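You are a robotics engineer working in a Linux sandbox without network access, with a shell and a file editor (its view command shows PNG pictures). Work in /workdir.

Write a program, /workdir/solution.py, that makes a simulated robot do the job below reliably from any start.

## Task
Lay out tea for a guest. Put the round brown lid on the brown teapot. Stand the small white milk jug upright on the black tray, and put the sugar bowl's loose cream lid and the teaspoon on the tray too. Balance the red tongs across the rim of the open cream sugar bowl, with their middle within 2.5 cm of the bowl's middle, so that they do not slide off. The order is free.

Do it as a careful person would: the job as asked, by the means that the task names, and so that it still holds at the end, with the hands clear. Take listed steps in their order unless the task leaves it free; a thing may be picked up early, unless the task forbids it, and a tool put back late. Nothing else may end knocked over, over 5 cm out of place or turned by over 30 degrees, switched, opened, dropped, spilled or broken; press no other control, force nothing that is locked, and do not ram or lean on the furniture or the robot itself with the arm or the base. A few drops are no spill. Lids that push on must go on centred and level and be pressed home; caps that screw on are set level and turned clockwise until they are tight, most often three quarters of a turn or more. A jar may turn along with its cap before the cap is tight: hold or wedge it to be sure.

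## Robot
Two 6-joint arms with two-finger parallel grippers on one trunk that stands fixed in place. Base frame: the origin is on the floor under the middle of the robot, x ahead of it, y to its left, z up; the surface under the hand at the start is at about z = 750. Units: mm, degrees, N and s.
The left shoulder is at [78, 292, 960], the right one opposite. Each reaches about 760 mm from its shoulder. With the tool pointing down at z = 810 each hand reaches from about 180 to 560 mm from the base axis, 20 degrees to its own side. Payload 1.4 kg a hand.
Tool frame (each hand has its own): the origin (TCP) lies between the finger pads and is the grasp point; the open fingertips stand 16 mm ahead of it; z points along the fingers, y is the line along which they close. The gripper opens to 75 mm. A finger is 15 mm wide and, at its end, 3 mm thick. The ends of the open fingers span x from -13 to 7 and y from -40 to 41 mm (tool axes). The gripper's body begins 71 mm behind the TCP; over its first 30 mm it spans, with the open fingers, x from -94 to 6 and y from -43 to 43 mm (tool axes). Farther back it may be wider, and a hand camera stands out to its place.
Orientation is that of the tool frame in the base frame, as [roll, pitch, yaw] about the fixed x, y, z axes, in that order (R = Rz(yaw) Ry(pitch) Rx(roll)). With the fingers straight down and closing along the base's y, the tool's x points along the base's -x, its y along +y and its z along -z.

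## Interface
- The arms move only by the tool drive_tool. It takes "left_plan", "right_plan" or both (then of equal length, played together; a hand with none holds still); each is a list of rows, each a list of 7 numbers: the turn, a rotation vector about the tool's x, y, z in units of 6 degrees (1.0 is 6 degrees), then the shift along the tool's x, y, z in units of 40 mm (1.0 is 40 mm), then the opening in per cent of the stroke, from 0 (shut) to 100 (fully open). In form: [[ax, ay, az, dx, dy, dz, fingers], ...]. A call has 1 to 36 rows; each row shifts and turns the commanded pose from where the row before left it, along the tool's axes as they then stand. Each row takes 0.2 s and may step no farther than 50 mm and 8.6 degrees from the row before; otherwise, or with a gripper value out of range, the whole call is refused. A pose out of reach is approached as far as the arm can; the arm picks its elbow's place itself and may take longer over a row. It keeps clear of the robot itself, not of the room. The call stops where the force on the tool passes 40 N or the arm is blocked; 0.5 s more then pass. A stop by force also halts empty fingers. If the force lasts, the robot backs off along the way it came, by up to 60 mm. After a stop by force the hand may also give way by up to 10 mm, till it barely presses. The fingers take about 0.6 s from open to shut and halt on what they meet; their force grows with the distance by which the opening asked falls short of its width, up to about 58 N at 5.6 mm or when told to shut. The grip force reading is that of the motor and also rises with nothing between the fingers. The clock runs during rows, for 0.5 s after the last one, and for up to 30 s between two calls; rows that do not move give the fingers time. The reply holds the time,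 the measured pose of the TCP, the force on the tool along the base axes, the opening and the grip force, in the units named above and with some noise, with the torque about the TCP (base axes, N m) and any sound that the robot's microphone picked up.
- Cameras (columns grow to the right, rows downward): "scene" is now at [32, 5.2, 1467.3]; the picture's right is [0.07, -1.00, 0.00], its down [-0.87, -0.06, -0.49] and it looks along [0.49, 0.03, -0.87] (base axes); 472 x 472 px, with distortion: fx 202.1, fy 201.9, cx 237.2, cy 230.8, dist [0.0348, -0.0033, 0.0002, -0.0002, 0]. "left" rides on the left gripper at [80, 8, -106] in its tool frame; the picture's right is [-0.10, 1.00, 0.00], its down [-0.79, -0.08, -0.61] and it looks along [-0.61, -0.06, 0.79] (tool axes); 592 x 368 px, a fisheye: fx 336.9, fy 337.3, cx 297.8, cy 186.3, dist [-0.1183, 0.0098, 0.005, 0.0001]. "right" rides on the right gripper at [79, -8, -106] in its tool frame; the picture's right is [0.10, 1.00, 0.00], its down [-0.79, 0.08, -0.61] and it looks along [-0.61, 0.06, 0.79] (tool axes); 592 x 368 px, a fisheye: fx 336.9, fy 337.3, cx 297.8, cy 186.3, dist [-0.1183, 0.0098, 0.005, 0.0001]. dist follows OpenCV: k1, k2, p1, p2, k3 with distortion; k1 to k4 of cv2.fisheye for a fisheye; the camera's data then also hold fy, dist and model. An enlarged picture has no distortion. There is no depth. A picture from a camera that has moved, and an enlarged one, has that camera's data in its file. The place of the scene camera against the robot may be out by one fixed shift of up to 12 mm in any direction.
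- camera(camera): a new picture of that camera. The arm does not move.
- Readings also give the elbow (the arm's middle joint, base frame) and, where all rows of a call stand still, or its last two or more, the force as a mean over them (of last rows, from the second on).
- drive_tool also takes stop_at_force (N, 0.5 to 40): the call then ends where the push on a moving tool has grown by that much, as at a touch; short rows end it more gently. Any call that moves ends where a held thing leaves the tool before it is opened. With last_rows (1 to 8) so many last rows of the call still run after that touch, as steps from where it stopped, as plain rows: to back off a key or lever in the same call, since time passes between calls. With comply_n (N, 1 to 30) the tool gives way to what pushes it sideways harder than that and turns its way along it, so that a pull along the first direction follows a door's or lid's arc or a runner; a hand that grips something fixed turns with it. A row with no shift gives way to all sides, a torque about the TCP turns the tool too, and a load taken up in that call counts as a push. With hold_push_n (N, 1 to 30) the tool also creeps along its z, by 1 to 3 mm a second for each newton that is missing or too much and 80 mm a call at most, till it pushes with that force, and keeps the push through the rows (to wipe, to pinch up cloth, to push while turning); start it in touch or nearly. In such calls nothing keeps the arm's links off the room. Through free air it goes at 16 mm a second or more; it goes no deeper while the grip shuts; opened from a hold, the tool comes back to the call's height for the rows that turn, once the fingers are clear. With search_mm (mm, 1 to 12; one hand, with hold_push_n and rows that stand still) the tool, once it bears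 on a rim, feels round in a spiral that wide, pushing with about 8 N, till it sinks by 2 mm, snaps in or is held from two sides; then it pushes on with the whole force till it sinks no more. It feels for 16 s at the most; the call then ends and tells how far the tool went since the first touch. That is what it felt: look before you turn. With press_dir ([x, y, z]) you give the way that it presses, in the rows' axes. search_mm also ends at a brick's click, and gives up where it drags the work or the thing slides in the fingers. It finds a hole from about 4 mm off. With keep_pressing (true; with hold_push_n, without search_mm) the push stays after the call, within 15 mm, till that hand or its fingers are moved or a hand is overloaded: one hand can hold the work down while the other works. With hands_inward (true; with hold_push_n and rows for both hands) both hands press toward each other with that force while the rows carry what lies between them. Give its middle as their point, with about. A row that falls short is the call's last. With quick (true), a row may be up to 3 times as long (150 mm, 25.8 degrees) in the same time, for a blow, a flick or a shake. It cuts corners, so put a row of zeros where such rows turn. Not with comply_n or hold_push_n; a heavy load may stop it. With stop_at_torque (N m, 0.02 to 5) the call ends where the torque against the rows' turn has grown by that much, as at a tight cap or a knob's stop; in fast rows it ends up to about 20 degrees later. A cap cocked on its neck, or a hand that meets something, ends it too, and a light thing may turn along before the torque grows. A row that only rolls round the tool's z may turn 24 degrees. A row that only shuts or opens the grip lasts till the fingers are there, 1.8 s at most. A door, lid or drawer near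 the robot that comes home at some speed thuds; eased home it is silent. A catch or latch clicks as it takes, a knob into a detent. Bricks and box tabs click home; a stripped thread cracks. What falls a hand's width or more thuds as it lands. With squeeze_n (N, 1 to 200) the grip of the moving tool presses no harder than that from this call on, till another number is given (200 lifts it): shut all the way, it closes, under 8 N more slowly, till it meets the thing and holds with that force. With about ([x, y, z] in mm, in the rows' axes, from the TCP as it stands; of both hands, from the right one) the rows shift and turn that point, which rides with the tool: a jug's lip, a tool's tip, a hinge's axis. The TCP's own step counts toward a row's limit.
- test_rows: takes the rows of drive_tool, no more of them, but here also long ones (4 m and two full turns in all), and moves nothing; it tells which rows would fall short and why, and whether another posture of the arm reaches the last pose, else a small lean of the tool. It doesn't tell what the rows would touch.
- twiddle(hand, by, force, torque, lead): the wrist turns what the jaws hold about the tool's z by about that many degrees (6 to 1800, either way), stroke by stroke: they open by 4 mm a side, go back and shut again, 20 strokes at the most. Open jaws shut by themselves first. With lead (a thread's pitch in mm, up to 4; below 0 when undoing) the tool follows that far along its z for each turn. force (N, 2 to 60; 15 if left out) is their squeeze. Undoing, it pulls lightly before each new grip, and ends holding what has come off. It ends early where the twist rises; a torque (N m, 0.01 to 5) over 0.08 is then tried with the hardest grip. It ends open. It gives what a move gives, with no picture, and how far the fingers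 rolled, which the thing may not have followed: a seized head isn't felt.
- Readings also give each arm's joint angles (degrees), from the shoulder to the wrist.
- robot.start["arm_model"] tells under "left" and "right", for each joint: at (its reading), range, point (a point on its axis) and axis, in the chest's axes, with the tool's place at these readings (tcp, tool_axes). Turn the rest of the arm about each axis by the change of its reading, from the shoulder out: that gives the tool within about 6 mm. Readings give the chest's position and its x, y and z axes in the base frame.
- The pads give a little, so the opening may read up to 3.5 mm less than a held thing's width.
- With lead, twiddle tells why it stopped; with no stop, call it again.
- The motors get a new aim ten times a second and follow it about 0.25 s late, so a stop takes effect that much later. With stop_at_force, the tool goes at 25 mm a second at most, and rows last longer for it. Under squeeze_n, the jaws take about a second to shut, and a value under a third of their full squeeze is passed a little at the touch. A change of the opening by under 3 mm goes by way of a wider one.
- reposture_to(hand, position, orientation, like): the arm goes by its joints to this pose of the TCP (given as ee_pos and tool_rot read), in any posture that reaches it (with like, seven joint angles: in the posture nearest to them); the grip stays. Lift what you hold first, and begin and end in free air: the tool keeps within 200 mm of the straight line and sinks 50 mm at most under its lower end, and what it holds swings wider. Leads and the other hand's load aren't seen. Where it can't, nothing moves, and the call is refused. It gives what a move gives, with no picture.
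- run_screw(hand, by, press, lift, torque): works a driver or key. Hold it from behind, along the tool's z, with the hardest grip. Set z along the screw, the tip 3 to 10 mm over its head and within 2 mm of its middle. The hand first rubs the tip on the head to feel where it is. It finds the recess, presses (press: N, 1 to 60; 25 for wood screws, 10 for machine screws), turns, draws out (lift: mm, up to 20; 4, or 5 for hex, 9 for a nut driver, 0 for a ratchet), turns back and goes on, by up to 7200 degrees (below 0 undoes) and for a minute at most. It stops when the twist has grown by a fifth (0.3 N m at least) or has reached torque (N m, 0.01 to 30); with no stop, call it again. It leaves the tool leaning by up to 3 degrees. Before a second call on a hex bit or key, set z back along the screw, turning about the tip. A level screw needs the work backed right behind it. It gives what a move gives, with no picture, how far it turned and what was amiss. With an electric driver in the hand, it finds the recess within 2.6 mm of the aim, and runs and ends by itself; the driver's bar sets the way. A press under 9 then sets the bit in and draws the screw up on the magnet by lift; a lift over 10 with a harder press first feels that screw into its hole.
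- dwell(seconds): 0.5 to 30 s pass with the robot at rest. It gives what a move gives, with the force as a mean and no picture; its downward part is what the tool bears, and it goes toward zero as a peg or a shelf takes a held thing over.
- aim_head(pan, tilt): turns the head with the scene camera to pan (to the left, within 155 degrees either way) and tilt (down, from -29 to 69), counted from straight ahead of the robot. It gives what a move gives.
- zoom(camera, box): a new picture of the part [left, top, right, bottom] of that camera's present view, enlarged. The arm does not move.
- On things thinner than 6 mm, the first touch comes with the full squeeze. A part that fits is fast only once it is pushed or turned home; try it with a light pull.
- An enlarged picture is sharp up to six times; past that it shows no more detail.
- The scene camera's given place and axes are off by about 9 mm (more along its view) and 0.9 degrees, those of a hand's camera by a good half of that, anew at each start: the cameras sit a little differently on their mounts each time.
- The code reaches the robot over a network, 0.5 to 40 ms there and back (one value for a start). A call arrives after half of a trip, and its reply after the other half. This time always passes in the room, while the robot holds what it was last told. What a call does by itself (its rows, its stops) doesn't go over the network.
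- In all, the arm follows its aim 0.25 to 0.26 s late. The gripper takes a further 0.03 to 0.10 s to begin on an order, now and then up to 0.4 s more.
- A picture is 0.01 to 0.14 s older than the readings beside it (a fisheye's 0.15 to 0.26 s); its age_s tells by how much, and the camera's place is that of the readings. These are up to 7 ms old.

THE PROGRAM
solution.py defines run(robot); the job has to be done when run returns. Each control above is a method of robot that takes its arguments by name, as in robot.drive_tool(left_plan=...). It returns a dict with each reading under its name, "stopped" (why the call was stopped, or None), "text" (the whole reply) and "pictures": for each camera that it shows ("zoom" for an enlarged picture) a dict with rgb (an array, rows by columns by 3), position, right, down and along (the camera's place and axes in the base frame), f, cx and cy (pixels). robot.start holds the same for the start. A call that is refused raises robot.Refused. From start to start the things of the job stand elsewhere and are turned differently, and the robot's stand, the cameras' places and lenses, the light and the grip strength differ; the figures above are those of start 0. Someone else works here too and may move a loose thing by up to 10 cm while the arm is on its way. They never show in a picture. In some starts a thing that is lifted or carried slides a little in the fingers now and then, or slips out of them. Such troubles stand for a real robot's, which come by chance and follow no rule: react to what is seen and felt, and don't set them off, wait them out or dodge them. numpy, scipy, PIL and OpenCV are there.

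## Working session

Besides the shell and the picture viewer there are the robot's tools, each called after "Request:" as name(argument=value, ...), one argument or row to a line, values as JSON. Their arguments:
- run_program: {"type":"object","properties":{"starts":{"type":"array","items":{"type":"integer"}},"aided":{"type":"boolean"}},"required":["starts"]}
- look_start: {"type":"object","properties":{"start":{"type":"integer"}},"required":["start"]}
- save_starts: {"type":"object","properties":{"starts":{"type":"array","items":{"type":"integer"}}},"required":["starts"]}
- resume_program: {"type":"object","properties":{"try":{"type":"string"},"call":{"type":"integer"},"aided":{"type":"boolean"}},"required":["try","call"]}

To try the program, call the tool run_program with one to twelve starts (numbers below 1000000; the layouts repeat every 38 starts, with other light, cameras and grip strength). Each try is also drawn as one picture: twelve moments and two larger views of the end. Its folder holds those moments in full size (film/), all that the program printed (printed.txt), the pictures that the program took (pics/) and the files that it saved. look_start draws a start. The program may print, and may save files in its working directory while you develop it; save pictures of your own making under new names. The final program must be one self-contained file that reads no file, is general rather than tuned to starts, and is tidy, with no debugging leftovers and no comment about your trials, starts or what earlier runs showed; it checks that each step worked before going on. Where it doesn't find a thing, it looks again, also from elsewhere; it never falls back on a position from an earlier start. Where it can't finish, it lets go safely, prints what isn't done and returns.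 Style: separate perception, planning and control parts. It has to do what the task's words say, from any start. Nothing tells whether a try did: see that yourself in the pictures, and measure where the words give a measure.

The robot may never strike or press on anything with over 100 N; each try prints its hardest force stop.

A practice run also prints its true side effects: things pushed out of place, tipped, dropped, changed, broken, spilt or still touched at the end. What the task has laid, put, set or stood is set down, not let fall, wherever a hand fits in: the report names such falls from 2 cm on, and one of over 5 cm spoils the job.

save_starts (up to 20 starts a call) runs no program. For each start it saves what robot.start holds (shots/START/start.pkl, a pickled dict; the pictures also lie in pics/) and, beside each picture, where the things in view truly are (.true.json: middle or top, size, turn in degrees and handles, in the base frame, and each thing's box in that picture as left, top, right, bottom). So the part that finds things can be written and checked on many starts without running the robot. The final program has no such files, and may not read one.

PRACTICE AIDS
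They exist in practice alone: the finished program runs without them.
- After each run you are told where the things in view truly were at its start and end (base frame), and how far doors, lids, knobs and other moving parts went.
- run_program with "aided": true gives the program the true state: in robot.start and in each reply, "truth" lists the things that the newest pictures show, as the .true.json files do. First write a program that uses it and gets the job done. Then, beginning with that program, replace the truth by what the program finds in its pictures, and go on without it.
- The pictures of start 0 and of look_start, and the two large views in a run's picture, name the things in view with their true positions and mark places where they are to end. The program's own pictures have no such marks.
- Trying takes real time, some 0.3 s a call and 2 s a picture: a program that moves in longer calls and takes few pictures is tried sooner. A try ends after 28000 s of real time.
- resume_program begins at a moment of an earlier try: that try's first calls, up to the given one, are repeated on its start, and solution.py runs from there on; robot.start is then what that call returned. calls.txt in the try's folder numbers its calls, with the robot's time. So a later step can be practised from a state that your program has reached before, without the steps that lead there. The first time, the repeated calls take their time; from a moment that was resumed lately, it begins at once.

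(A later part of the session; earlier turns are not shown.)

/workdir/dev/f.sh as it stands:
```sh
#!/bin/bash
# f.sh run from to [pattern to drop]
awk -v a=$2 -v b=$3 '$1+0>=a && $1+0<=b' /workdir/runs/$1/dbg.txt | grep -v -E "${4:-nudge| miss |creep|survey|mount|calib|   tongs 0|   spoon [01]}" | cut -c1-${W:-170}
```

Request:
run_program(
  starts=[0,3,6,9,12,15,18,21],
  aided=true,
)

```text
start 0: the program ran to its end; ended at 429 s after 448 calls; force stops 0; side effects: none; picture: runs/037_start0/film.png
truly, at the start (base frame, mm): teapot lid middle [564.0, 174.0, 770.0], turned 173.0 degrees; teapot middle [627.0, 350.0, 797.0], turned 0.0 degrees; milk jug middle [515.0, 45.0, 800.0], turned 75.0 degrees; tea tray top [372.0, -278.0, 755.0], turned -1.0 degrees; sugar bowl lid middle [650.0, 69.0, 768.0], turned -95.0 degrees; teaspoon middle [332.0, -50.0, 757.0], turned 14.0 degrees; tongs middle [341.0, 410.0, 765.0], turned -90.0 degrees; sugar bowl middle [426.0, 232.0, 782.0], turned 124.0 degrees; leather tray middle [372.0, -278.0, 761.0], turned -1.0 degrees; top desk drawer middle [459.0, 80.0, 613.0], slid to 0.0 (shut 0.0, open 360.0)
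truly, at the end (base frame, mm): teapot lid middle [629.0, 351.0, 854.0], turned 141.0 degrees; teapot middle [627.0, 350.0, 797.0], turned 0.0 degrees; milk jug middle [280.0, -268.0, 805.0], turned 97.0 degrees; tea tray top [372.0, -278.0, 755.0], turned -1.0 degrees; sugar bowl lid middle [366.0, -239.0, 773.0], turned -126.0 degrees; teaspoon middle [425.0, -307.0, 762.0], turned -3.0 degrees; tongs middle [424.0, 228.0, 824.0], turned 168.0 degrees; sugar bowl middle [428.0, 233.0, 782.0], turned 122.0 degrees; leather tray middle [372.0, -278.0, 761.0], turned -1.0 degrees; tea bag middle [547.0, -510.0, 760.0]; tea bag middle [610.0, -508.0, 760.0]
truly, parts that move: top desk drawer slides from 0 (shut) to 360 (open) mm: 0 at the start, 0 to 0 on the way, 0 at the end; kettle lid turns from 0 (shut) to 80 (open) degrees: 0 at the start, 0 to 0 on the way, 0 at the end; kettle switch turns from 0 (shut) to 14 (open) degrees: 0 at the start, 0 to 0 on the way, 0 at the end; desk light switch rocker turns from -7 (shut) to 7 (open) degrees: 7 at the start, 7 to 7 on the way, 7 at the end; kettle lid button slides from 0 (shut) to 3 (open) mm: -0 at the start, -0 to -0 on the way, -0 at the end; earbud case lid turns from 0 (shut) to 100 (open) degrees: -0 at the start, -0 to -0 on the way, -0 at the end; middle desk drawer slides from 0 (shut) to 360 (open) mm: 0 at the start, 0 to 0 on the way, 0 at the end
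Moving the teapot lid: the fingers do not hold the teapot lid.
Moving the sugar bowl lid: the fingers do not hold the sugar bowl lid.
Moving the milk jug: the fingers do not hold the milk jug.
Tea is laid out.

start 3: the program ran to its end; ended at 418 s after 452 calls; force stops 0; side effects: none; picture: runs/037_start3/film.png
truly, at the start (base frame, mm): teapot lid middle [552.0, 225.0, 770.0], turned 73.0 degrees; teapot middle [679.0, 453.0, 797.0], turned 180.0 degrees; milk jug middle [558.0, -60.0, 800.0], turned 0.0 degrees; tea tray top [410.0, -270.0, 755.0], turned -90.0 degrees; sugar bowl lid middle [567.0, 121.0, 768.0], turned 11.0 degrees; teaspoon middle [400.0, 59.0, 757.0], turned -12.0 degrees; tongs middle [346.0, 349.0, 765.0], turned -90.0 degrees; sugar bowl middle [429.0, 190.0, 782.0], turned 102.0 degrees; leather tray middle [410.0, -270.0, 761.0], turned -90.0 degrees; top desk drawer middle [459.0, 80.0, 613.0], slid to 0.0 (shut 0.0, open 360.0)
truly, at the end (base frame, mm): teapot lid middle [677.0, 453.0, 854.0], turned 157.0 degrees; teapot middle [679.0, 453.0, 797.0], turned 180.0 degrees; milk jug middle [436.0, -352.0, 805.0], turned -24.0 degrees; tea tray top [410.0, -270.0, 755.0], turned -90.0 degrees; sugar bowl lid middle [372.0, -190.0, 773.0], turned -57.0 degrees; teaspoon middle [418.0, -264.0, 762.0], turned 27.0 degrees; tongs middle [426.0, 186.0, 824.0], turned 164.0 degrees; sugar bowl middle [429.0, 190.0, 782.0], turned 102.0 degrees; leather tray middle [410.0, -270.0, 761.0], turned -90.0 degrees; tea bag middle [547.0, -510.0, 760.0]
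truly, parts that move: top desk drawer slides from 0 (shut) to 360 (open) mm: 0 at the start, 0 to 0 on the way, 0 at the end; kettle lid turns from 0 (shut) to 80 (open) degrees: 0 at the start, 0 to 0 on the way, 0 at the end; kettle switch turns from 0 (shut) to 14 (open) degrees: 0 at the start, 0 to 0 on the way, 0 at the end; desk light switch rocker turns from -7 (shut) to 7 (open) degrees: 7 at the start, 7 to 7 on the way, 7 at the end; kettle lid button slides from 0 (shut) to 3 (open) mm: -0 at the start, -0 to -0 on the way, -0 at the end; earbud case lid turns from 0 (shut) to 100 (open) degrees: -0 at the start, -0 to -0 on the way, -0 at the end; middle desk drawer slides from 0 (shut) to 360 (open) mm: 0 at the start, 0 to 0 on the way, 0 at the end
Moving the teapot lid: the fingers do not hold the teapot lid.
Moving the milk jug: the fingers do not hold the milk jug.
Tea is laid out.

start 6: the program ran to its end; ended at 680 s after 708 calls; force stops 0; side effects: tongs tipped; picture: runs/037_start6/film.png
truly, at the start (base frame, mm): teapot lid middle [548.0, 118.0, 770.0], turned 101.0 degrees; teapot middle [603.0, 380.0, 797.0], turned -94.0 degrees; milk jug middle [558.0, -60.0, 800.0], turned 0.0 degrees; tea tray top [340.0, -292.0, 755.0], turned 94.0 degrees; sugar bowl lid middle [661.0, 59.0, 768.0], turned -21.0 degrees; teaspoon middle [451.0, 78.0, 757.0], turned -68.0 degrees; tongs middle [471.0, 301.0, 765.0], turned -90.0 degrees; sugar bowl middle [313.0, 125.0, 782.0], turned 150.0 degrees; leather tray middle [340.0, -292.0, 761.0], turned 94.0 degrees; top desk drawer middle [459.0, 80.0, 613.0], slid to 0.0 (shut 0.0, open 360.0)
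truly, at the end (base frame, mm): teapot lid middle [523.0, 428.0, 854.0], turned 89.0 degrees; teapot middle [521.0, 430.0, 797.0], turned -94.0 degrees; milk jug middle [371.0, -373.0, 805.0], turned -2.0 degrees; tea tray top [340.0, -292.0, 755.0], turned 94.0 degrees; sugar bowl lid middle [317.0, -211.0, 773.0], turned -62.0 degrees; teaspoon middle [350.0, -313.0, 762.0], turned 179.0 degrees; tongs middle [334.0, 104.0, 840.0], turned -36.0 degrees; sugar bowl middle [325.0, 116.0, 782.0], turned 147.0 degrees; leather tray middle [340.0, -292.0, 761.0], turned 94.0 degrees; tea bag middle [547.0, -510.0, 760.0]
truly, parts that move: top desk drawer slides from 0 (shut) to 360 (open) mm: 0 at the start, 0 to 0 on the way, 0 at the end; kettle lid turns from 0 (shut) to 80 (open) degrees: 0 at the start, 0 to 0 on the way, 0 at the end; kettle switch turns from 0 (shut) to 14 (open) degrees: 0 at the start, 0 to 0 on the way, 0 at the end; desk light switch rocker turns from -7 (shut) to 7 (open) degrees: 7 at the start, 7 to 7 on the way, 7 at the end; kettle lid button slides from 0 (shut) to 3 (open) mm: -0 at the start, -0 to -0 on the way, -0 at the end; earbud case lid turns from 0 (shut) to 100 (open) degrees: -0 at the start, -0 to -0 on the way, -0 at the end; middle desk drawer slides from 0 (shut) to 360 (open) mm: 0 at the start, 0 to 0 on the way, 0 at the end
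Moving the teapot lid: the teapot is not where it was.
Moving the teaspoon: the fingers do not hold the teaspoon.
Moving the milk jug: the fingers do not hold the milk jug.
Moving the tongs: they have slid in the fingers.
Moving the tongs: the fingers do not hold the tongs.
The tongs did not stay in place.
Moving the tongs: the hand camera does not find the tongs.
Tea is laid out.

start 9: the program ran to its end; ended at 541 s after 571 calls; force stops 0; side effects: none; picture: runs/037_start9/film.png
truly, at the start (base frame, mm): teapot lid middle [540.0, 182.0, 770.0], turned -170.0 degrees; teapot middle [491.0, 370.0, 797.0], turned 79.0 degrees; milk jug middle [520.0, -45.0, 800.0], turned 0.0 degrees; tea tray top [360.0, -270.0, 755.0], turned -90.0 degrees; sugar bowl lid middle [533.0, 70.0, 768.0], turned 97.0 degrees; teaspoon middle [263.0, -32.0, 757.0], turned -24.0 degrees; tongs middle [357.0, 326.0, 765.0], turned -90.0 degrees; sugar bowl middle [345.0, 115.0, 782.0], turned 41.0 degrees; leather tray middle [360.0, -270.0, 761.0], turned -90.0 degrees; mobile phone middle [563.0, 579.0, 755.0], turned -84.0 degrees; top desk drawer middle [409.0, 80.0, 613.0], slid to 0.0 (shut 0.0, open 360.0); cleaning cloth middle [645.0, -261.0, 755.0], its own corners [[497.0, -212.0, 751.0], [633.0, -395.0, 751.0], [776.0, -320.0, 754.0], [644.0, -142.0, 773.0]], 66% lying open
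truly, at the end (base frame, mm): teapot lid middle [494.0, 373.0, 854.0], turned -143.0 degrees; teapot middle [491.0, 370.0, 797.0], turned 79.0 degrees; milk jug middle [384.0, -347.0, 805.0], turned 2.0 degrees; tea tray top [360.0, -270.0, 755.0], turned -90.0 degrees; sugar bowl lid middle [327.0, -193.0, 773.0], turned 71.0 degrees; teaspoon middle [362.0, -271.0, 762.0], turned -19.0 degrees; tongs middle [339.0, 111.0, 824.0], turned 148.0 degrees; sugar bowl middle [345.0, 115.0, 782.0], turned 41.0 degrees; leather tray middle [360.0, -270.0, 761.0], turned -90.0 degrees; tea bag middle [497.0, -510.0, 760.0]; tea bag middle [560.0, -508.0, 760.0]; bamboo dish middle [560.0, -508.0, 757.0], turned -89.0 degrees; mobile phone middle [563.0, 579.0, 755.0], turned -84.0 degrees
truly, parts that move: top desk drawer slides from 0 (shut) to 360 (open) mm: 0 at the start, 0 to 0 on the way, 0 at the end; kettle lid turns from 0 (shut) to 80 (open) degrees: 0 at the start, 0 to 0 on the way, 0 at the end; kettle lid button slides from 0 (shut) to 3 (open) mm: -0 at the start, -0 to -0 on the way, -0 at the end; kettle switch turns from 0 (shut) to 14 (open) degrees: 0 at the start, 0 to 0 on the way, 0 at the end; desk light switch rocker turns from -7 (shut) to 7 (open) degrees: 7 at the start, 7 to 7 on the way, 7 at the end; middle desk drawer slides from 0 (shut) to 360 (open) mm: 0 at the start, 0 to 0 on the way, 0 at the end; earbud case lid turns from 0 (shut) to 100 (open) degrees: -0 at the start, -0 to -0 on the way, -0 at the end
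Moving the teapot lid: the fingers do not hold the teapot lid.
Moving the teapot lid: the fingers do not hold the teapot lid.
Moving the sugar bowl lid: the fingers do not hold the sugar bowl lid.
Moving the teaspoon: the fingers do not hold the teaspoon.
Moving the milk jug: the fingers do not hold the milk jug.
Tea is laid out.

start 12: the program ran to its end; ended at 967 s after 1104 calls; force stops 0; side effects: none; picture: runs/037_start12/film.png
truly, at the start (base frame, mm): teapot lid middle [512.0, 322.0, 770.0], turned -48.0 degrees; teapot middle [704.0, 439.0, 797.0], turned -6.0 degrees; milk jug middle [545.0, -44.0, 800.0], turned -2.0 degrees; tea tray top [410.0, -270.0, 755.0], turned -90.0 degrees; sugar bowl lid middle [643.0, 61.0, 768.0], turned -82.0 degrees; teaspoon middle [336.0, -37.0, 757.0], turned 144.0 degrees; tongs middle [372.0, 368.0, 765.0], turned -90.0 degrees; sugar bowl middle [327.0, 174.0, 782.0], turned 158.0 degrees; leather tray middle [410.0, -270.0, 761.0], turned -90.0 degrees; top desk drawer middle [459.0, 80.0, 613.0], slid to 0.0 (shut 0.0, open 360.0)
truly, at the end (base frame, mm): teapot lid middle [708.0, 440.0, 854.0], turned -44.0 degrees; teapot middle [704.0, 440.0, 797.0], turned -5.0 degrees; milk jug middle [444.0, -338.0, 805.0], turned 45.0 degrees; tea tray top [410.0, -270.0, 755.0], turned -90.0 degrees; sugar bowl lid middle [378.0, -190.0, 773.0], turned -116.0 degrees; teaspoon middle [429.0, -268.0, 762.0], turned -154.0 degrees; tongs middle [326.0, 179.0, 824.0], turned -24.0 degrees; sugar bowl middle [327.0, 174.0, 782.0], turned 158.0 degrees; leather tray middle [410.0, -270.0, 761.0], turned -90.0 degrees; tea bag middle [547.0, -510.0, 760.0]
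truly, parts that move: top desk drawer slides from 0 (shut) to 360 (open) mm: 0 at the start, 0 to 0 on the way, 0 at the end; kettle lid turns from 0 (shut) to 80 (open) degrees: 0 at the start, 0 to 0 on the way, 0 at the end; kettle switch turns from 0 (shut) to 14 (open) degrees: 0 at the start, 0 to 0 on the way, 0 at the end; desk light switch rocker turns from -7 (shut) to 7 (open) degrees: 7 at the start, 7 to 7 on the way, 7 at the end; kettle lid button slides from 0 (shut) to 3 (open) mm: -0 at the start, -0 to -0 on the way, -0 at the end; middle desk drawer slides from 0 (shut) to 360 (open) mm: 0 at the start, 0 to 0 on the way, 0 at the end; earbud case lid turns from 0 (shut) to 100 (open) degrees: -0 at the start, -0 to -0 on the way, -0 at the end
Moving the sugar bowl lid: the fingers do not hold the sugar bowl lid.
Moving the milk jug: the fingers do not hold the milk jug.
Moving the teapot lid: the fingers do not hold the teapot lid.
Moving the teapot lid: the fingers do not hold the teapot lid.
The teapot lid did not stay in place.
Moving the teapot lid: it does not sink into the opening.
Tea is laid out.

start 15: the program ran to its end; ended at 900 s after 698 calls; force stops 0; side effects: milk jug tipped; milk jug was let fall 4 cm into its place; picture: runs/037_start15/film.png
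truly, at the start (base frame, mm): teapot lid middle [665.0, 198.0, 770.0], turned -1.0 degrees; teapot middle [582.0, 364.0, 797.0], turned 24.0 degrees; milk jug middle [676.0, 44.0, 800.0], turned -58.0 degrees; tea tray top [404.0, -222.0, 755.0], turned -92.0 degrees; sugar bowl lid middle [548.0, 103.0, 768.0], turned -5.0 degrees; teaspoon middle [372.0, -6.0, 757.0], turned 9.0 degrees; tongs middle [411.0, 440.0, 765.0], turned -90.0 degrees; sugar bowl middle [355.0, 156.0, 782.0], turned -51.0 degrees; leather tray middle [404.0, -222.0, 761.0], turned -92.0 degrees; top desk drawer middle [509.0, 80.0, 613.0], slid to 0.0 (shut 0.0, open 360.0)
truly, at the end (base frame, mm): teapot lid middle [664.0, 405.0, 854.0], turned 37.0 degrees; teapot middle [662.0, 403.0, 797.0], turned 24.0 degrees; milk jug middle [466.0, -320.0, 798.0], turned -44.0 degrees; tea tray top [404.0, -222.0, 755.0], turned -92.0 degrees; sugar bowl lid middle [379.0, -141.0, 773.0], turned -28.0 degrees; teaspoon middle [431.0, -216.0, 762.0], turned 34.0 degrees; tongs middle [349.0, 153.0, 824.0], turned 155.0 degrees; sugar bowl middle [355.0, 156.0, 782.0], turned -51.0 degrees; leather tray middle [404.0, -222.0, 761.0], turned -92.0 degrees; tea bag middle [597.0, -510.0, 760.0]
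truly, parts that move: top desk drawer slides from 0 (shut) to 360 (open) mm: 0 at the start, 0 to 0 on the way, 0 at the end; kettle lid turns from 0 (shut) to 80 (open) degrees: 0 at the start, 0 to 0 on the way, 0 at the end; kettle switch turns from 0 (shut) to 14 (open) degrees: 0 at the start, 0 to 0 on the way, 0 at the end; kettle lid button slides from 0 (shut) to 3 (open) mm: -0 at the start, -0 to -0 on the way, -0 at the end; desk light switch rocker turns from -7 (shut) to 7 (open) degrees: 7 at the start, 7 to 7 on the way, 7 at the end; earbud case lid turns from 0 (shut) to 100 (open) degrees: -0 at the start, -0 to -0 on the way, -0 at the end; middle desk drawer slides from 0 (shut) to 360 (open) mm: 0 at the start, 0 to 0 on the way, 0 at the end
Moving the teapot lid: the teapot is not where it was.
Moving the sugar bowl lid: the fingers do not hold the sugar bowl lid.
Moving the milk jug: the fingers do not hold the milk jug.
Moving the milk jug: the hand camera does not find the milk jug.
Not done: the milk jug is not on the tray.

start 18: the program ran to its end; ended at 405 s after 411 calls; force stops 0; side effects: none; picture: runs/037_start18/film.png
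truly, at the start (base frame, mm): teapot lid middle [519.0, 299.0, 770.0], turned -106.0 degrees; teapot middle [640.0, 386.0, 797.0], turned 90.0 degrees; milk jug middle [574.0, -77.0, 800.0], turned -90.0 degrees; tea tray top [340.0, -266.0, 755.0], turned -88.0 degrees; sugar bowl lid middle [648.0, 77.0, 768.0], turned 159.0 degrees; teaspoon middle [348.0, 33.0, 757.0], turned -108.0 degrees; tongs middle [453.0, 439.0, 765.0], turned -90.0 degrees; sugar bowl middle [354.0, 252.0, 782.0], turned 169.0 degrees; leather tray middle [340.0, -266.0, 761.0], turned -88.0 degrees; top desk drawer middle [459.0, 80.0, 613.0], slid to 0.0 (shut 0.0, open 360.0); mobile phone middle [613.0, 579.0, 755.0], turned -84.0 degrees
truly, at the end (base frame, mm): teapot lid middle [639.0, 389.0, 854.0], turned -77.0 degrees; teapot middle [640.0, 386.0, 797.0], turned 90.0 degrees; milk jug middle [371.0, -350.0, 805.0], turned -164.0 degrees; tea tray top [340.0, -266.0, 755.0], turned -88.0 degrees; sugar bowl lid middle [317.0, -183.0, 773.0], turned 118.0 degrees; teaspoon middle [362.0, -266.0, 762.0], turned -152.0 degrees; tongs middle [346.0, 247.0, 824.0], turned 171.0 degrees; sugar bowl middle [354.0, 252.0, 782.0], turned 169.0 degrees; leather tray middle [340.0, -266.0, 761.0], turned -88.0 degrees; tea bag middle [547.0, -510.0, 760.0]
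truly, parts that move: top desk drawer slides from 0 (shut) to 360 (open) mm: 0 at the start, 0 to 0 on the way, 0 at the end; kettle lid turns from 0 (shut) to 80 (open) degrees: 0 at the start, 0 to 0 on the way, 0 at the end; kettle switch turns from 0 (shut) to 14 (open) degrees: 0 at the start, 0 to 0 on the way, 0 at the end; kettle lid button slides from 0 (shut) to 3 (open) mm: -0 at the start, -0 to -0 on the way, -0 at the end; desk light switch rocker turns from -7 (shut) to 7 (open) degrees: 7 at the start, 7 to 7 on the way, 7 at the end; earbud case lid turns from 0 (shut) to 100 (open) degrees: -0 at the start, -0 to -0 on the way, -0 at the end; middle desk drawer slides from 0 (shut) to 360 (open) mm: 0 at the start, 0 to 0 on the way, 0 at the end
Moving the teapot lid: the fingers do not hold the teapot lid.
Moving the teaspoon: the hand camera does not find the teaspoon.
Tea is laid out.

start 21: the program ran to its end; ended at 483 s after 498 calls; force stops 0; side effects: none; picture: runs/037_start21/film.png
truly, at the start (base frame, mm): teapot lid middle [522.0, 122.0, 770.0], turned -20.0 degrees; teapot middle [641.0, 298.0, 797.0], turned 91.0 degrees; milk jug middle [558.0, -110.0, 800.0], turned 0.0 degrees; tea tray top [410.0, -320.0, 755.0], turned -90.0 degrees; sugar bowl lid middle [634.0, 5.0, 768.0], turned -54.0 degrees; teaspoon middle [392.0, -20.0, 757.0], turned 168.0 degrees; tongs middle [414.0, 349.0, 765.0], turned -90.0 degrees; sugar bowl middle [381.0, 79.0, 782.0], turned -161.0 degrees; leather tray middle [410.0, -320.0, 761.0], turned -90.0 degrees; mobile phone middle [613.0, 529.0, 755.0], turned -84.0 degrees
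truly, at the end (base frame, mm): teapot lid middle [640.0, 302.0, 854.0], turned 2.0 degrees; teapot middle [641.0, 298.0, 797.0], turned 91.0 degrees; milk jug middle [428.0, -400.0, 805.0], turned -7.0 degrees; tea tray top [410.0, -320.0, 755.0], turned -90.0 degrees; sugar bowl lid middle [376.0, -243.0, 773.0], turned -66.0 degrees; teaspoon middle [415.0, -319.0, 762.0], turned 176.0 degrees; tongs middle [374.0, 77.0, 824.0], turned 144.0 degrees; sugar bowl middle [381.0, 79.0, 782.0], turned -161.0 degrees; leather tray middle [410.0, -320.0, 761.0], turned -90.0 degrees; tea bag middle [547.0, -560.0, 760.0]
truly, parts that move: kettle lid turns from 0 (shut) to 80 (open) degrees: 0 at the start, 0 to 0 on the way, 0 at the end; top desk drawer slides from 0 (shut) to 360 (open) mm: 0 at the start, 0 to 0 on the way, 0 at the end; kettle switch turns from 0 (shut) to 14 (open) degrees: 0 at the start, 0 to 0 on the way, 0 at the end; kettle lid button slides from 0 (shut) to 3 (open) mm: -0 at the start, -0 to -0 on the way, -0 at the end; desk light switch rocker turns from -7 (shut) to 7 (open) degrees: 7 at the start, 7 to 7 on the way, 7 at the end; earbud case lid turns from 0 (shut) to 100 (open) degrees: -0 at the start, -0 to -0 on the way, -0 at the end; middle desk drawer slides from 0 (shut) to 360 (open) mm: 0 at the start, 0 to 0 on the way, 0 at the end
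Moving the sugar bowl lid: the fingers do not hold the sugar bowl lid.
Moving the teaspoon: the fingers do not hold the teaspoon.
Moving the milk jug: the fingers do not hold the milk jug.
Tea is laid out.
```

```bash
cd /workdir; grep -h DROP runs/037_*/dbg.txt | cut -c1-130; W=130 dev/f.sh 037_start6 400 999 | awk '!/TRUE/ || NR%4==0' | grep -v "tray "
```

```text
71 72.2 DROP teapot lid [633.89 341.72 863.14] ['put', 'seat_lid', 'approach', 'nudge']
143 144.3 DROP sugar bowl lid [ 329.49 -250.24  796.68] ['carry_out', 'put', 'creep', 'nudge']
303 294.3 DROP milk jug [501.79  21.12 753.63] ['take', 'rise', 'approach', 'nudge']
81 83.5 DROP sugar bowl lid [ 384.09 -189.78  772.62] ['carry_out', 'put', 'creep', 'nudge']
260 252.9 DROP milk jug [ 438.1  -349.97  767.42] ['carry_out', 'put', 'creep', 'nudge']
458 442.2 DROP teapot lid [522.01 325.37 772.35] ['work', 'carry_out', 'take', 'rise']
99 101.5 DROP teapot lid [680.14 199.27 749.3 ] ['recover', 'put', 'let_go', 'relax']
241 234.1 DROP sugar bowl lid [ 382.64 -139.99  772.34] ['carry_out', 'put', 'creep', 'nudge']
548 535.8 DROP milk jug [ 429.76 -301.58  795.76] ['carry_out', 'put', 'creep', 'nudge']
80 82.8 DROP teapot lid [637.98 391.41 846.72] ['put', 'seat_lid', 'creep', 'nudge']
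156 149.9 DROP sugar bowl lid [621.91  -0.93 762.22] ['take', 'rise', 'approach', 'nudge']
258 256.2 DROP teaspoon [378.32 -27.03 747.5 ] ['take', 'rise', 'approach', 'nudge']
358 351.6 DROP milk jug [ 531.51 -118.52  746.03] ['take', 'rise', 'approach', 'nudge']
62 62.2 DROP teapot lid [557.16 224.64 755.59] ['take', 'rise', 'approach', 'nudge']
311 293.4 DROP milk jug [541.75 -62.06 747.  ] ['take', 'rise', 'approach', 'nudge']
76 76.9 DROP teapot lid [606.69 372.37 852.67] ['recover', 'rise', 'approach', 'nudge']
180 178.9 DROP teaspoon [452.13  73.39 769.14] ['take', 'rise', 'approach', 'nudge']
280 275.8 DROP milk jug [537.59 -72.34 759.76] ['take', 'rise', 'approach', 'nudge']
398 400.4 DROP tongs [461.18 306.35 768.83] ['recover', 'put', 'creep', 'nudge']
62 62.1 DROP teapot lid [536.76 181.05 752.34] ['take', 'rise', 'approach', 'nudge']
157 151.3 DROP sugar bowl lid [ 322.52 -191.75  792.68] ['carry_out', 'put', 'creep', 'nudge']
260 257.4 DROP teaspoon [264.45 -29.01 762.06] ['take', 'rise', 'approach', 'nudge']
362 355.3 DROP milk jug [501.98 -51.53 762.92] ['take', 'rise', 'approach', 'nudge']
415 411.7 MOVE tongs left 3.41 True -10.0 [471.2  284.4  773.85] [310.18 117.21 809.  ]
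423 428.1   locate tongs 0.59 [-2.67  0.67  0.  ] 0.36
428 431.3   locate tongs 0.63 [-0.67  0.67  0.  ] 0.0
432 434.2 pad at [ 7.81  1.06 13.14] 750.0
433 437.1 gap 12.8
437        TRUE tongs [461. 296. 767.   1.] -86.0 
441        TRUE tongs [465. 295. 791.   0.] -86.0 
443 443.5   held [ 1.  0. -1.] 0.0
443 443.5 carry 1.55 [310.18 117.21 809.  ] 61.71
444 446.5       stop: stopped in row 11 (left hand): the held thing left the tool; the commanded pose is now the measured one
444 446.5 SETBACK the fingers do not hold the tongs
460 456.7 MOVE tongs left 1.83 True 10.0 [446.13 184.79 773.85] [310.13 117.2  809.  ]
468 473.9   locate tongs 0.43 [ 18.67 -16.67   0.  ] 5.0
475 478.8   locate tongs 0.38 [-1.56 -4.67  0.  ] 2.0
485 486.1 pad at [ 0.15  0.66 10.95] 750.0
486 488.0 gap 27.8
490        TRUE tongs [452. 190. 784.  90.] -64.0 
494        TRUE tongs [453. 190. 801.  90.] -64.0 
496 494.3   held [0. 0. 0.] 0.0
496 494.3 carry 1.54 [310.13 117.2  809.  ] 59.96
499 501.4   held [ 0. -2.  2.] 0.06
499 501.4   locate sugar bowl 0.82 [-0.34 -2.05  2.58] [-0.01  0.  ]
502        TRUE tongs [287. 142. 859.  91.] -38.0 
506        TRUE tongs [287. 141. 846.  91.] -39.0 
511        TRUE tongs [288. 140. 835.  90.] -39.0 
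515        TRUE tongs [288. 141. 826.  90.] -39.0 
515 513.6   touch -20.79
517        TRUE tongs [285. 141. 840.  91.] -38.0 
520        TRUE sugar bowl [311. 124. 786.   7.] 149.0 
533 524.6 MOVE tongs left 0.39 True 5.0 [299.63 134.29 832.96] [321.19 107.6  811.58]
537 535.7   locate tongs 0.41 [-14.   -13.33   0.  ] -5.0
543 539.7   locate tongs 0.27 [ 4.44 -1.33  0.  ] -0.43
543 539.7 SETBACK the hand camera does not find the tongs
559 547.4 MOVE tongs left 0.88 True 15.0 [298.61 135.05 832.66] [321.44 107.33 811.58]
563 558.7   locate tongs 0.49 [ 3.11 16.89  0.  ] 1.07
570 563.3   locate tongs 0.48 [-4.44  2.89  0.  ] 1.71
576 567.7 pad at [-0.21  0.73 10.71] 809.0
577        TRUE tongs [310. 148. 840.  89.] -37.0 
577 569.8 gap 17.2
582        TRUE tongs [308. 150. 852.  90.] -37.0 
587 576.2   held [0. 0. 0.] 0.01
587 576.2 carry 0.44 [321.44 107.33 811.58] 1.52
590 583.3   held [0. 0. 0.] 0.01
590 583.3   locate sugar bowl 0.67 [ 0.53 -1.05 -0.52] [-0.  0.]
594        TRUE tongs [333. 105. 863.  90.] -35.0 
598        TRUE tongs [333. 105. 848.  90.] -36.0 
602 592.6   touch -2.75
619 602.1 MOVE teapot lid left 11.72 True 40.0 [605.06 364.97 790.66] [524.7  424.12 834.  ]
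626 616.4   locate teapot lid 0.62 [-2.46  2.7   0.17] [-0.01 -0.01]
626 616.4   tipped 0.63 [-2.64  2.19  0.35] [0.16 0.16]
631 620.4   locate teapot lid 0.74 [-1.07  0.12  0.44] [-0.01 -0.01]
635 623.4 pad at [ 0.72  0.4  11.51] 750.61
636 625.3 gap 18.8
639        TRUE teapot lid [599. 373. 772.   2.] 130.0 
643        TRUE teapot lid [610. 373. 795.   1.] 130.0 
645 631.4   held 0.79 [-1.5  -0.15 10.58] tilt [ 0.45 -1.28 -0.38]
645 631.4 carry 2.62 [524.7  424.12 834.  ] 35.93
648 638.8   held 0.78 [-1.62 -0.33 10.08] tilt [-0.11  1.29  0.1 ]
653 642.4   held 0.78 [-1.61 -0.44 10.08] tilt [-0.13  0.06  0.11]
653 642.4   locate teapot 0.62 [-2.47  2.25 -1.4 ] [ 0.01 -0.02]
656        TRUE teapot lid [522. 427. 868.   1.] 88.0 [  1.2   -0.21 868.  ]
660        TRUE teapot lid [523. 428. 855.   2.] 89.0 [  2.2    0.79 855.  ]
660 647.9   lid above 1.14
663        TRUE teapot lid [519. 426. 859.   1.] 89.0 [ -1.8   -1.21 859.  ]
666 651.8   held 0.81 [ 2.79 -0.67 13.77] tilt [-0.07 -1.21  0.06]
666 651.8   locate teapot 0.59 [-5.12  0.27  5.27] [ 0.   -0.03]
667        TRUE teapot lid [519. 427. 868.   1.] 89.0 [ -1.8   -0.21 868.  ]
670 654.7   held 0.81 [ 3.13 -0.16 13.61] tilt [ 0.47 -0.56 -0.38]
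670 654.7   locate teapot 0.58 [ 3.31  0.33 -2.67] [ 0.01 -0.02]
675        TRUE teapot lid [522. 431. 871.   0.] 90.0 [  1.2    3.79 871.  ]
679        TRUE teapot lid [520. 430. 864.   1.] 89.0 [ -0.8    2.79 864.  ]
684 665.5   lid above -7.64
693 672.9   check lid 0.73 0.79 0.37 3.02
```

View /workdir/runs/037_start6/film.png

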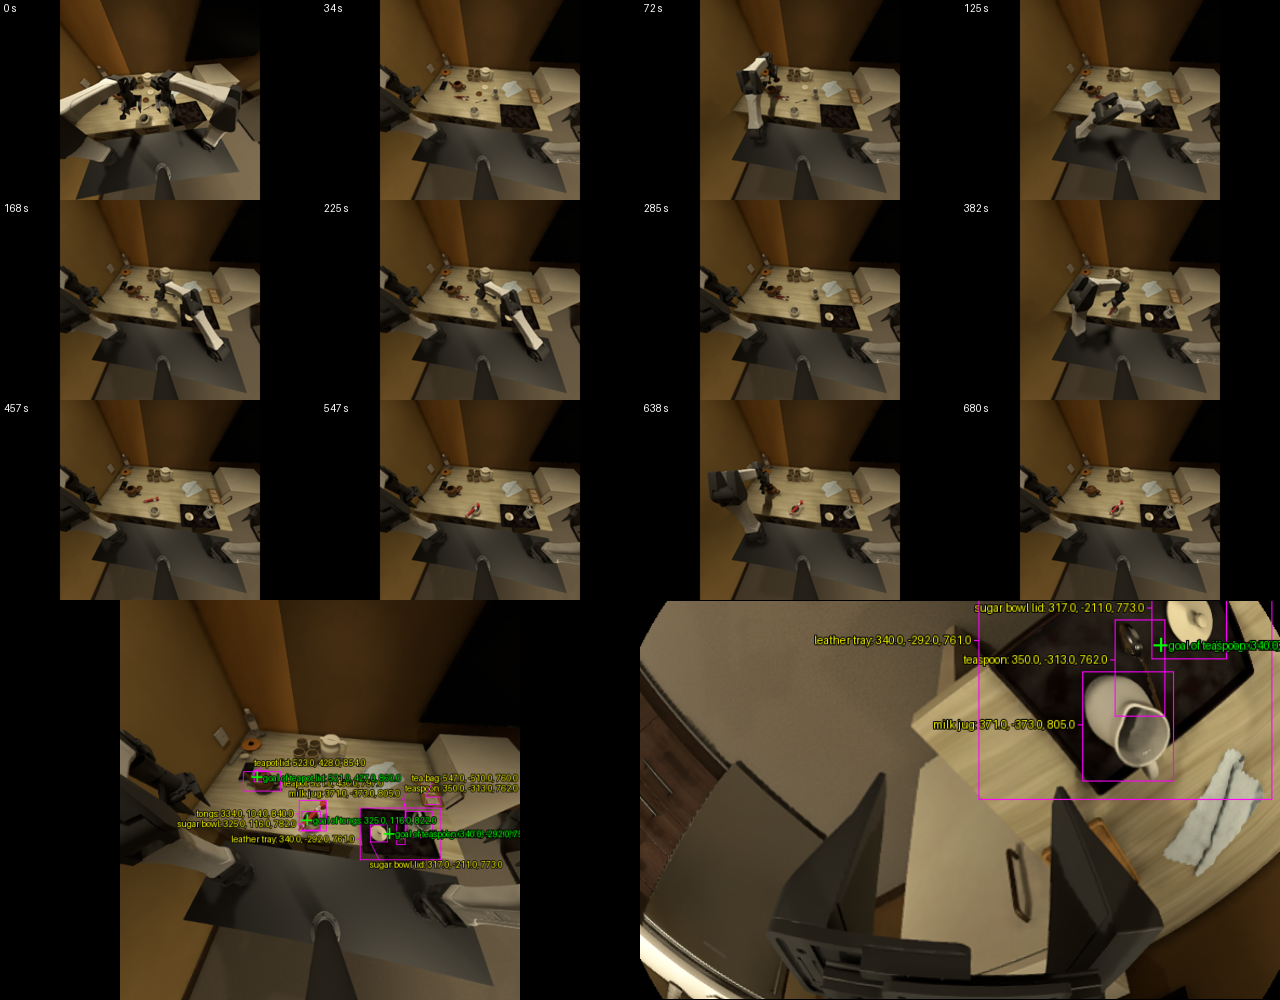

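```bash
cd /workdir; ls; ls parts dev | head -150; cat build.sh release.sh; wc -l parts/*
```

```text
__pycache__
build.sh
dev
parts
parts_bak_0
parts_bak_1
parts_v1
pics
release.sh
runs
shots
solution.py
start0
v
dev:
a1.py
a2.py
a3.py
a4.py
a5.py
a6.py
a7.py
base0.py
e1.py
e2.py
e20.py
e21.py
e3.py
e30.py
e31.py
e32.py
e33.py
e4.py
e5.py
e6.py
e7.py
e8.py
ed.py
f.sh
fit.py
geo.py
handcal.pkl
handobs.pkl
hv.py
kin.py
lib.py
p0.py
pv.py
rec.py
release_026.py
replay.py
scenecal.pkl
sum.py
t1.py
t10.py
t11.py
t12.py
t13.py
t14.py
t15.py
t16.py
t17.py
t18.py
t19.py
t2.py
t20.py
t21.py
t22.py
t23.py
t24.py
t25.py
t26.py
t27.py
t28.py
t29.py
t3.py
t30.py
t31.py
t32.py
t33.py
t34.py
t35.py
t36.py
t37.py
t38.py
t39.py
t4.py
t40.py
t41.py
t42.py
t43.py
t44.py
t45.py
t46.py
t47.py
t48.py
t49.py
t5.py
t50.py
t51.py
t52.py
t53.py
t54.py
t55.py
t56.py
t57.py
t58.py
t59.py
t6.py
t60.py
t61.py
t62.py
t63.py
t64.py
t65.py
t66.py
t67.py
t68.py
t69.py
t7.py
t70.py
t71.py
t72.py
t73.py
t74.py
t75.py
t76.py
t77.py
t78.py
t8.py
t9.py
truth.py

parts:
a_head.py
a_kin.py
a_models.py
b_view.py
c_rims.py
d_stencil.py
e_hand.py
e_scene.py
f_calib.py
g_plan.py
h_control.py
i_job.py
#!/bin/bash
# usage: build.sh [experiment file]
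cd /workdir
cat parts/[a-y]_*.py $1 dev/rec.py > solution.py
python3 -m py_compile solution.py
#!/bin/bash
cd /workdir
cat parts/[a-y]_*.py | grep -v '^ *dbg(' > solution.py
python3 -m py_compile solution.py
  135 parts/a_head.py
   35 parts/a_kin.py
  165 parts/a_models.py
  163 parts/b_view.py
  231 parts/c_rims.py
  110 parts/d_stencil.py
   35 parts/e_hand.py
  235 parts/e_scene.py
  147 parts/f_calib.py
  272 parts/g_plan.py
  245 parts/h_control.py
  320 parts/i_job.py
 2093 total
```

```bash
cd /workdir; cat parts/i_job.py
```

```text
# ======================================================================================
# The job
# ======================================================================================

# Pitch, swing and height of the looks that calibrate a hand; the second set is for when the first isn't enough.
CALIBRATION_LOOKS = (((15, -25, 945), (35, 0, 925), (20, 25, 935)), ((25, -10, 960), (10, 10, 930), (30, 30, 970)))
# Bearing, distance, swing and pitch of the looks with which a hand searches the desk.
SEARCH_LOOKS = ((25, 420, -55, 20), (10, 270, 0, -5), (-45, 270, 0, -5), (-45, 450, 55, 25), (-10, 480, 0, 25))
# Shifts along and across the line of sight with which the teapot's lid is tried, and how far it sinks from the rim.
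LID_NUDGES = ((-1, 0), (-1, 0), (1.5, 0), (-3.5, 0), (4, 0), (-1, 2), (-1, -2))
LID_SINK = 6.5
MOST_MOVES, MOST_FAILURES, MOST_SEARCHES = 22, 7, 3
TASKS = {POT_LID: 'the lid is not on the teapot', BOWL_LID: "the sugar bowl's lid is not on the tray",
         SPOON: 'the teaspoon is not on the tray', JUG: 'the milk jug is not on the tray',
         TONGS: 'the tongs are not across the sugar bowl'}


class Job:
    """Looks at the desk, moves one thing, and looks again, until all is laid out.

    A thing is `settled` once a hand has set it down and as long as the head sees it in its place.
    """

    def __init__(self, robot):
        self.robot = robot
        self.motors = Motors(robot)
        self.cameras = Cameras(robot, self.motors)
        self.arms = {hand: Arm(self.motors, hand) for hand in HANDS}
        self.things, self.bare = {}, np.zeros((0, 3))
        self.failed, self.empty_places, self.doubted = [], [], []
        self.settled = set()
        self.tongs_grasped = None
        self.searches = 0

    def work(self):
        self.motors.drive({hand: [PARKED[hand]] for hand in HANDS})
        self.robot.aim_head(pan=8, tilt=56)
        self.calibrate()
        self.survey()
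        for _ in range(MOST_MOVES):
            move = choose_move(self.next_up(), self.things, self.bare, self.failed)
            if move is None and not self.may_search():
                break
            went_well = move is not None and self.carry_out(move)
            self.survey()
            if went_well and move.final and move.name not in self.settled:
                print('The %s did not stay in place.' % move.name)
                self.failed.append(move)

    def unfinished(self):
        return [name for name in GOALS if name not in self.settled]

    def next_up(self):
        """The unfinished things that can be tried now; those that keep failing come last."""
        failures = Counter(move.name for move in self.failed)
        return [name for name in sorted(self.unfinished(), key=lambda name: failures[name] // 2)
                if {name, GOALS[name]} <= self.things.keys() and failures[name] < MOST_FAILURES]

    def missing(self):
        return SHAPES.keys() - self.things.keys()

    def may_search(self):
        return bool(self.missing()) and self.searches < MOST_SEARCHES

    # ---- Getting to know the desk ----

    def calibrate(self):
        for _ in range(3):
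            plan = self.cameras.desk()
            things = {name: pose for name in RIMS if (pose := find_round(plan, name))}
            if len(things) >= 3:
                break
        if not things:
            raise Setback('none of the china is in sight')
        calibration, looks, hands = Calibration(plan, things), [], HANDS
        for styles in CALIBRATION_LOOKS:
            for hand in hands:
                own = []
                for style in styles:
                    self.arms[hand].swing(look_pose(hand, self.cameras.mounts[hand], style, things))
                    own.append(self.cameras.raw_look(hand))
                self.arms[hand].swing(PARKED[hand])
                looks += own
                mount = find_mount([look.view for look in looks if look.hand == hand], self.cameras.mounts[hand])
                dbg('mount', mount and mount.p - self.cameras.mounts[hand].p)
                calibration.arms[hand].mount = mount or self.cameras.mounts[hand]
                for look in own:
                    hide_gripper(look.view, calibration.arms[hand].mount, FULL_GAP)
            agreed = calibration.solve(looks)
            dbg('calib', agreed, calibration.head, *[a.errors for a in calibration.arms.values()])
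            hands = [hand for hand in HANDS
                     if agreed[hand] < 5 or calibration.arms[hand].mount is self.cameras.mounts[hand]]
            if not hands:
                break
        self.cameras.head = calibration.head
        for hand, arm in self.arms.items():
            arm.model = calibration.arms[hand]

    def read(self, plan):
        """The things in a plan view; a spoon that has long been missing is believed more readily."""
        return read_desk(plan, self.things, self.empty_places, 0.72 - 0.07 * self.searches * (SPOON not in self.things))

    def survey(self):
        """Find all things afresh; one that may be hidden now keeps the place where it last was."""
        plan = self.cameras.desk()
        seen = self.read(plan)
        for name in (POT_LID, TONGS):
            if GOALS[name] in seen and name not in seen and is_done(name, self.things):
                del self.things[name]
        self.things.update(seen)
        self.bare = bare_places(plan)
        dbg('survey', len(seen), len(self.bare), {n: np.r_[p.p, bearing(p.R[:, 0])].round(1).tolist() for n, p in seen.items()})
        if self.may_search():
            self.searches += 1
            self.search()
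        self.settled = {name for name in self.settled if is_done(name, self.things)}

    def search(self):
        """Look for missing things with the hands' cameras."""
        for hand, arm in self.arms.items():
            side = 1 if hand == 'left' else -1
            for angle, radius, swing, pitch in SEARCH_LOOKS:
                if missing := self.missing():
                    arm.swing(Pose(level(SHOULDERS[hand]) + radius * heading(side * angle) + 950 * UP,
                                   pointing(side * (angle + swing), pitch)))
                    view = self.cameras.look(arm)
                    seen = self.read(plan_view([view], view.pose.p, *DESK_AREA))
                    dbg('search', missing, list(seen))
                    self.things.update({name: seen[name] for name in missing & seen.keys()})
            arm.swing(PARKED[hand])

    def refind(self, view, name, reach):
        """Measure a thing in a hand view."""
        found = locate(view, name, self.things, reach)
        if found is None:
            raise Setback('the hand camera does not find the %s' % name)
        self.things[name] = found
        return found

    # ---- Moving one thing ----

    def carry_out(self, move):
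        """Make a move and take the hand out of the way. False if there was a setback."""
        arm, origin, went_well = self.arms[move.hand], self.things[move.name], True
        dbg('MOVE', move.name, move.hand, move.cost, move.final, np.degrees(np.arcsin(-move.grasp.R[2, 0])), move.grasp.p, move.goal.p)
        try:
            if self.take(arm, move):
                self.put(arm, move.seats)
        except Setback as why:
            print('Moving the %s: %s.' % (move.name, why))
            dbg('SETBACK', why)
            self.failed.append(move)
            self.recover(arm, origin)
            went_well = False
        arm.withdraw(self.things)
        return went_well

    def take(self, arm, move):
        """Grasp and lift a thing. False if a close look shows that there is no need to."""
        name, planned = move.name, self.things[move.name]
        self.motors.opening[arm.hand] = GRIPS[name].gap
        lookout = first_look_pose(name, arm.hand, move.grasp, self.things)
        arm.travel(lookout, self.things)
        arm.approach(lookout, 5, 15)
        try:
            pose = self.refind(self.cameras.look(arm), name, 20)
        except Setback:
            self.empty_places.append(planned.p)
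            self.things.pop(name)
            raise
        arm.approach(moved_along(move.grasp, name, planned, pose).shifted((36 if name == JUG else 20) * UP), 3, 10)
        view = self.cameras.look(arm)
        if name == POT_LID and is_done(name, self.things) and lid_is_seated(view, self.things[TEAPOT]):
            self.settled.add(name)
            return False
        pose = self.refind(view, name, 8)
        grasp = moved_along(move.grasp, name, planned, pose)
        if name == SPOON:
            pose = pose.shifted(arm.creep(grasp, deepest=18 if lies_flat(pose) else 6) * UP)
            arm.relax()
        else:
            arm.approach(grasp, 1.5, 5)
        dbg('pad at', arm.where().local(pose.apply(GRIPS[name].point)), pose.p[2])
        arm.grasp(name, pose)
        if name == TONGS:
            self.tongs_grasped = in_tool_axes(self.cameras.look(arm), arm), arm.held
        arm.rise(LIFT)
        self.watch_load(arm)
        return True

    def watch_load(self, arm):
        """Look whether the thing is still in the hand and how it sits there. Returns the view."""
        view = self.cameras.look(arm)
        arm.check_load()
        if arm.load == TONGS:
            arm.held = tongs_in_hand(in_tool_axes(view, arm), *self.tongs_grasped)
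        elif arm.load in RIMS:
            arm.held = round_in_hand(in_tool_axes(view, arm), arm.load, arm.held)
        return view

    def carry(self, arm, seats):
        """Bring the held thing upright over one of the seats. Returns its pose on that seat and the view of it."""
        for _ in range(3):
            held = arm.held
            carry = plan_carry(arm.load, arm.hand, arm.where(), held, seats, self.things)
            if carry is None:
                raise Setback('there is no way to carry it')
            _, goal, way = carry
            dbg('carry', carry[0], goal.p, max(p.p[2] for p in way) - way[0].p[2])
            arm.follow(way[1:], 25)
            view = self.watch_load(arm)
            if support_of(arm.load, goal.p[2]) == BOWL and arm.held.angle_to(self.tongs_grasped[1]) > 7:
                raise Setback('they have slid in the fingers')
            if held.angle_to(arm.held) < 7:
                break
        return goal, view

    def put(self, arm, seats):
        """Carry the held thing to one of the seats, set it down and let go."""
        name = arm.load
        goal, view = self.carry(arm, seats)
        on_teapot = support_of(name, goal.p[2]) == TEAPOT
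        if on_teapot:
            goal = self.seat_lid(arm, goal)
        else:
            goal = self.aim_at_seat(arm, goal, view)
            above = arm.creep(goal @ arm.held.inverse())
            dbg('  touch', above)
            if above > 15:
                raise Setback('something is in its place')
        arm.let_go()
        self.things[name] = goal
        if on_teapot:
            arm.rise(18)
        if not on_teapot or lid_is_seated(self.cameras.look(arm), self.things[TEAPOT]):
            self.settled.add(name)
        arm.rise(HOVER - 18 * on_teapot)

    def aim_at_seat(self, arm, goal, view, reach=22):
        """The held thing's goal as it is now, from a view of what is to bear it."""
        name, tray = arm.load, self.things.get(TRAY)
        before = [(name, arm.where() @ arm.held)] if name in RIMS else []
        if support := support_of(name, goal.p[2]):
            old = self.things[support]
            if found := locate(view, support, self.things, reach, before):
                self.things[support] = found
                return goal.shifted(found.p - old.p)
            self.doubt(support)
        elif tray and on_tray(tray, goal.p):
            before += [(other, self.things[other]) for other in ({JUG, BOWL_LID} - {name}) & self.things.keys()]
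            if not tray_is_at(view, tray, goal.p, before):
                self.doubt(TRAY)
        return goal

    def doubt(self, support):
        """Give up the move, unless the head has seen the support again at a place where a hand missed it before."""
        place = self.things[support].p
        if not any(span(place - other) < 15 for other in self.doubted):
            self.doubted.append(place)
            raise Setback('the %s is not where it was' % support)

    def seat_lid(self, arm, goal):
        """Centre the lid over the teapot by sight and lower it till it has sunk into the opening.

        A lid that leans sinks with its near edge only; drawn back to that side, the rest of it clears the rim.
        """
        reach = 22
        for along, across in LID_NUDGES:
            for _ in range(3):
                arm.approach((goal @ arm.held.inverse()).shifted((LID_SINK + 12) * UP), 2.5, 8)
                expected, goal, reach = goal, self.aim_at_seat(arm, goal, self.watch_load(arm), reach), 8
                if np.linalg.norm(goal.p - expected.p) < 6:
                    break
            tool = arm.where()
            outward = unit(np.cross(tool.R[:, 1], UP))
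            shift = (along + grazing_error(tool)) * outward + across * np.cross(UP, outward)
            on_rim = (goal @ arm.held.inverse()).shifted(shift + LID_SINK * UP)
            arm.approach(on_rim.shifted(6 * UP), 1, 4)
            above = arm.creep(on_rim, 3.0)
            dbg('  lid above', above)
            if above < -LID_SINK / 2:
                if not lies_flat(goal):
                    arm.slide(-7 * outward)
                return goal
        raise Setback('it does not sink into the opening')

    def recover(self, arm, origin):
        """Set a held thing back where it came from, or else down where it is, and clear the hand."""
        with suppress(Setback):
            if arm.load:
                arm.rise(12)
                self.put(arm, Seats(origin.p[None], np.zeros(1)))
                return
        self.set_down(arm)
        arm.rise(HOVER)

    def set_down(self, arm):
        """Lower a held thing till something bears it, and let go."""
        if arm.load:
            with suppress(Setback):
                with suppress(Hindrance):
                    arm.creep(arm.where().shifted((DESK - (arm.where() @ arm.held).p[2]) * UP))
                arm.let_go()


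def run(robot):
    job = Job(robot)
    try:
        job.work()
    except Exception as why:  # Whatever the reason, nothing may be left in a hand.
        print('Stopped: %s.' % why)
        dbg(traceback.format_exc())
        for arm in job.arms.values():
            with suppress(robot.Refused):
                job.set_down(arm)
                arm.withdraw(job.things)
    unfinished = job.unfinished()
    print('Not done: %s.' % '; '.join(TASKS[name] for name in unfinished) if unfinished else 'Tea is laid out.')
```

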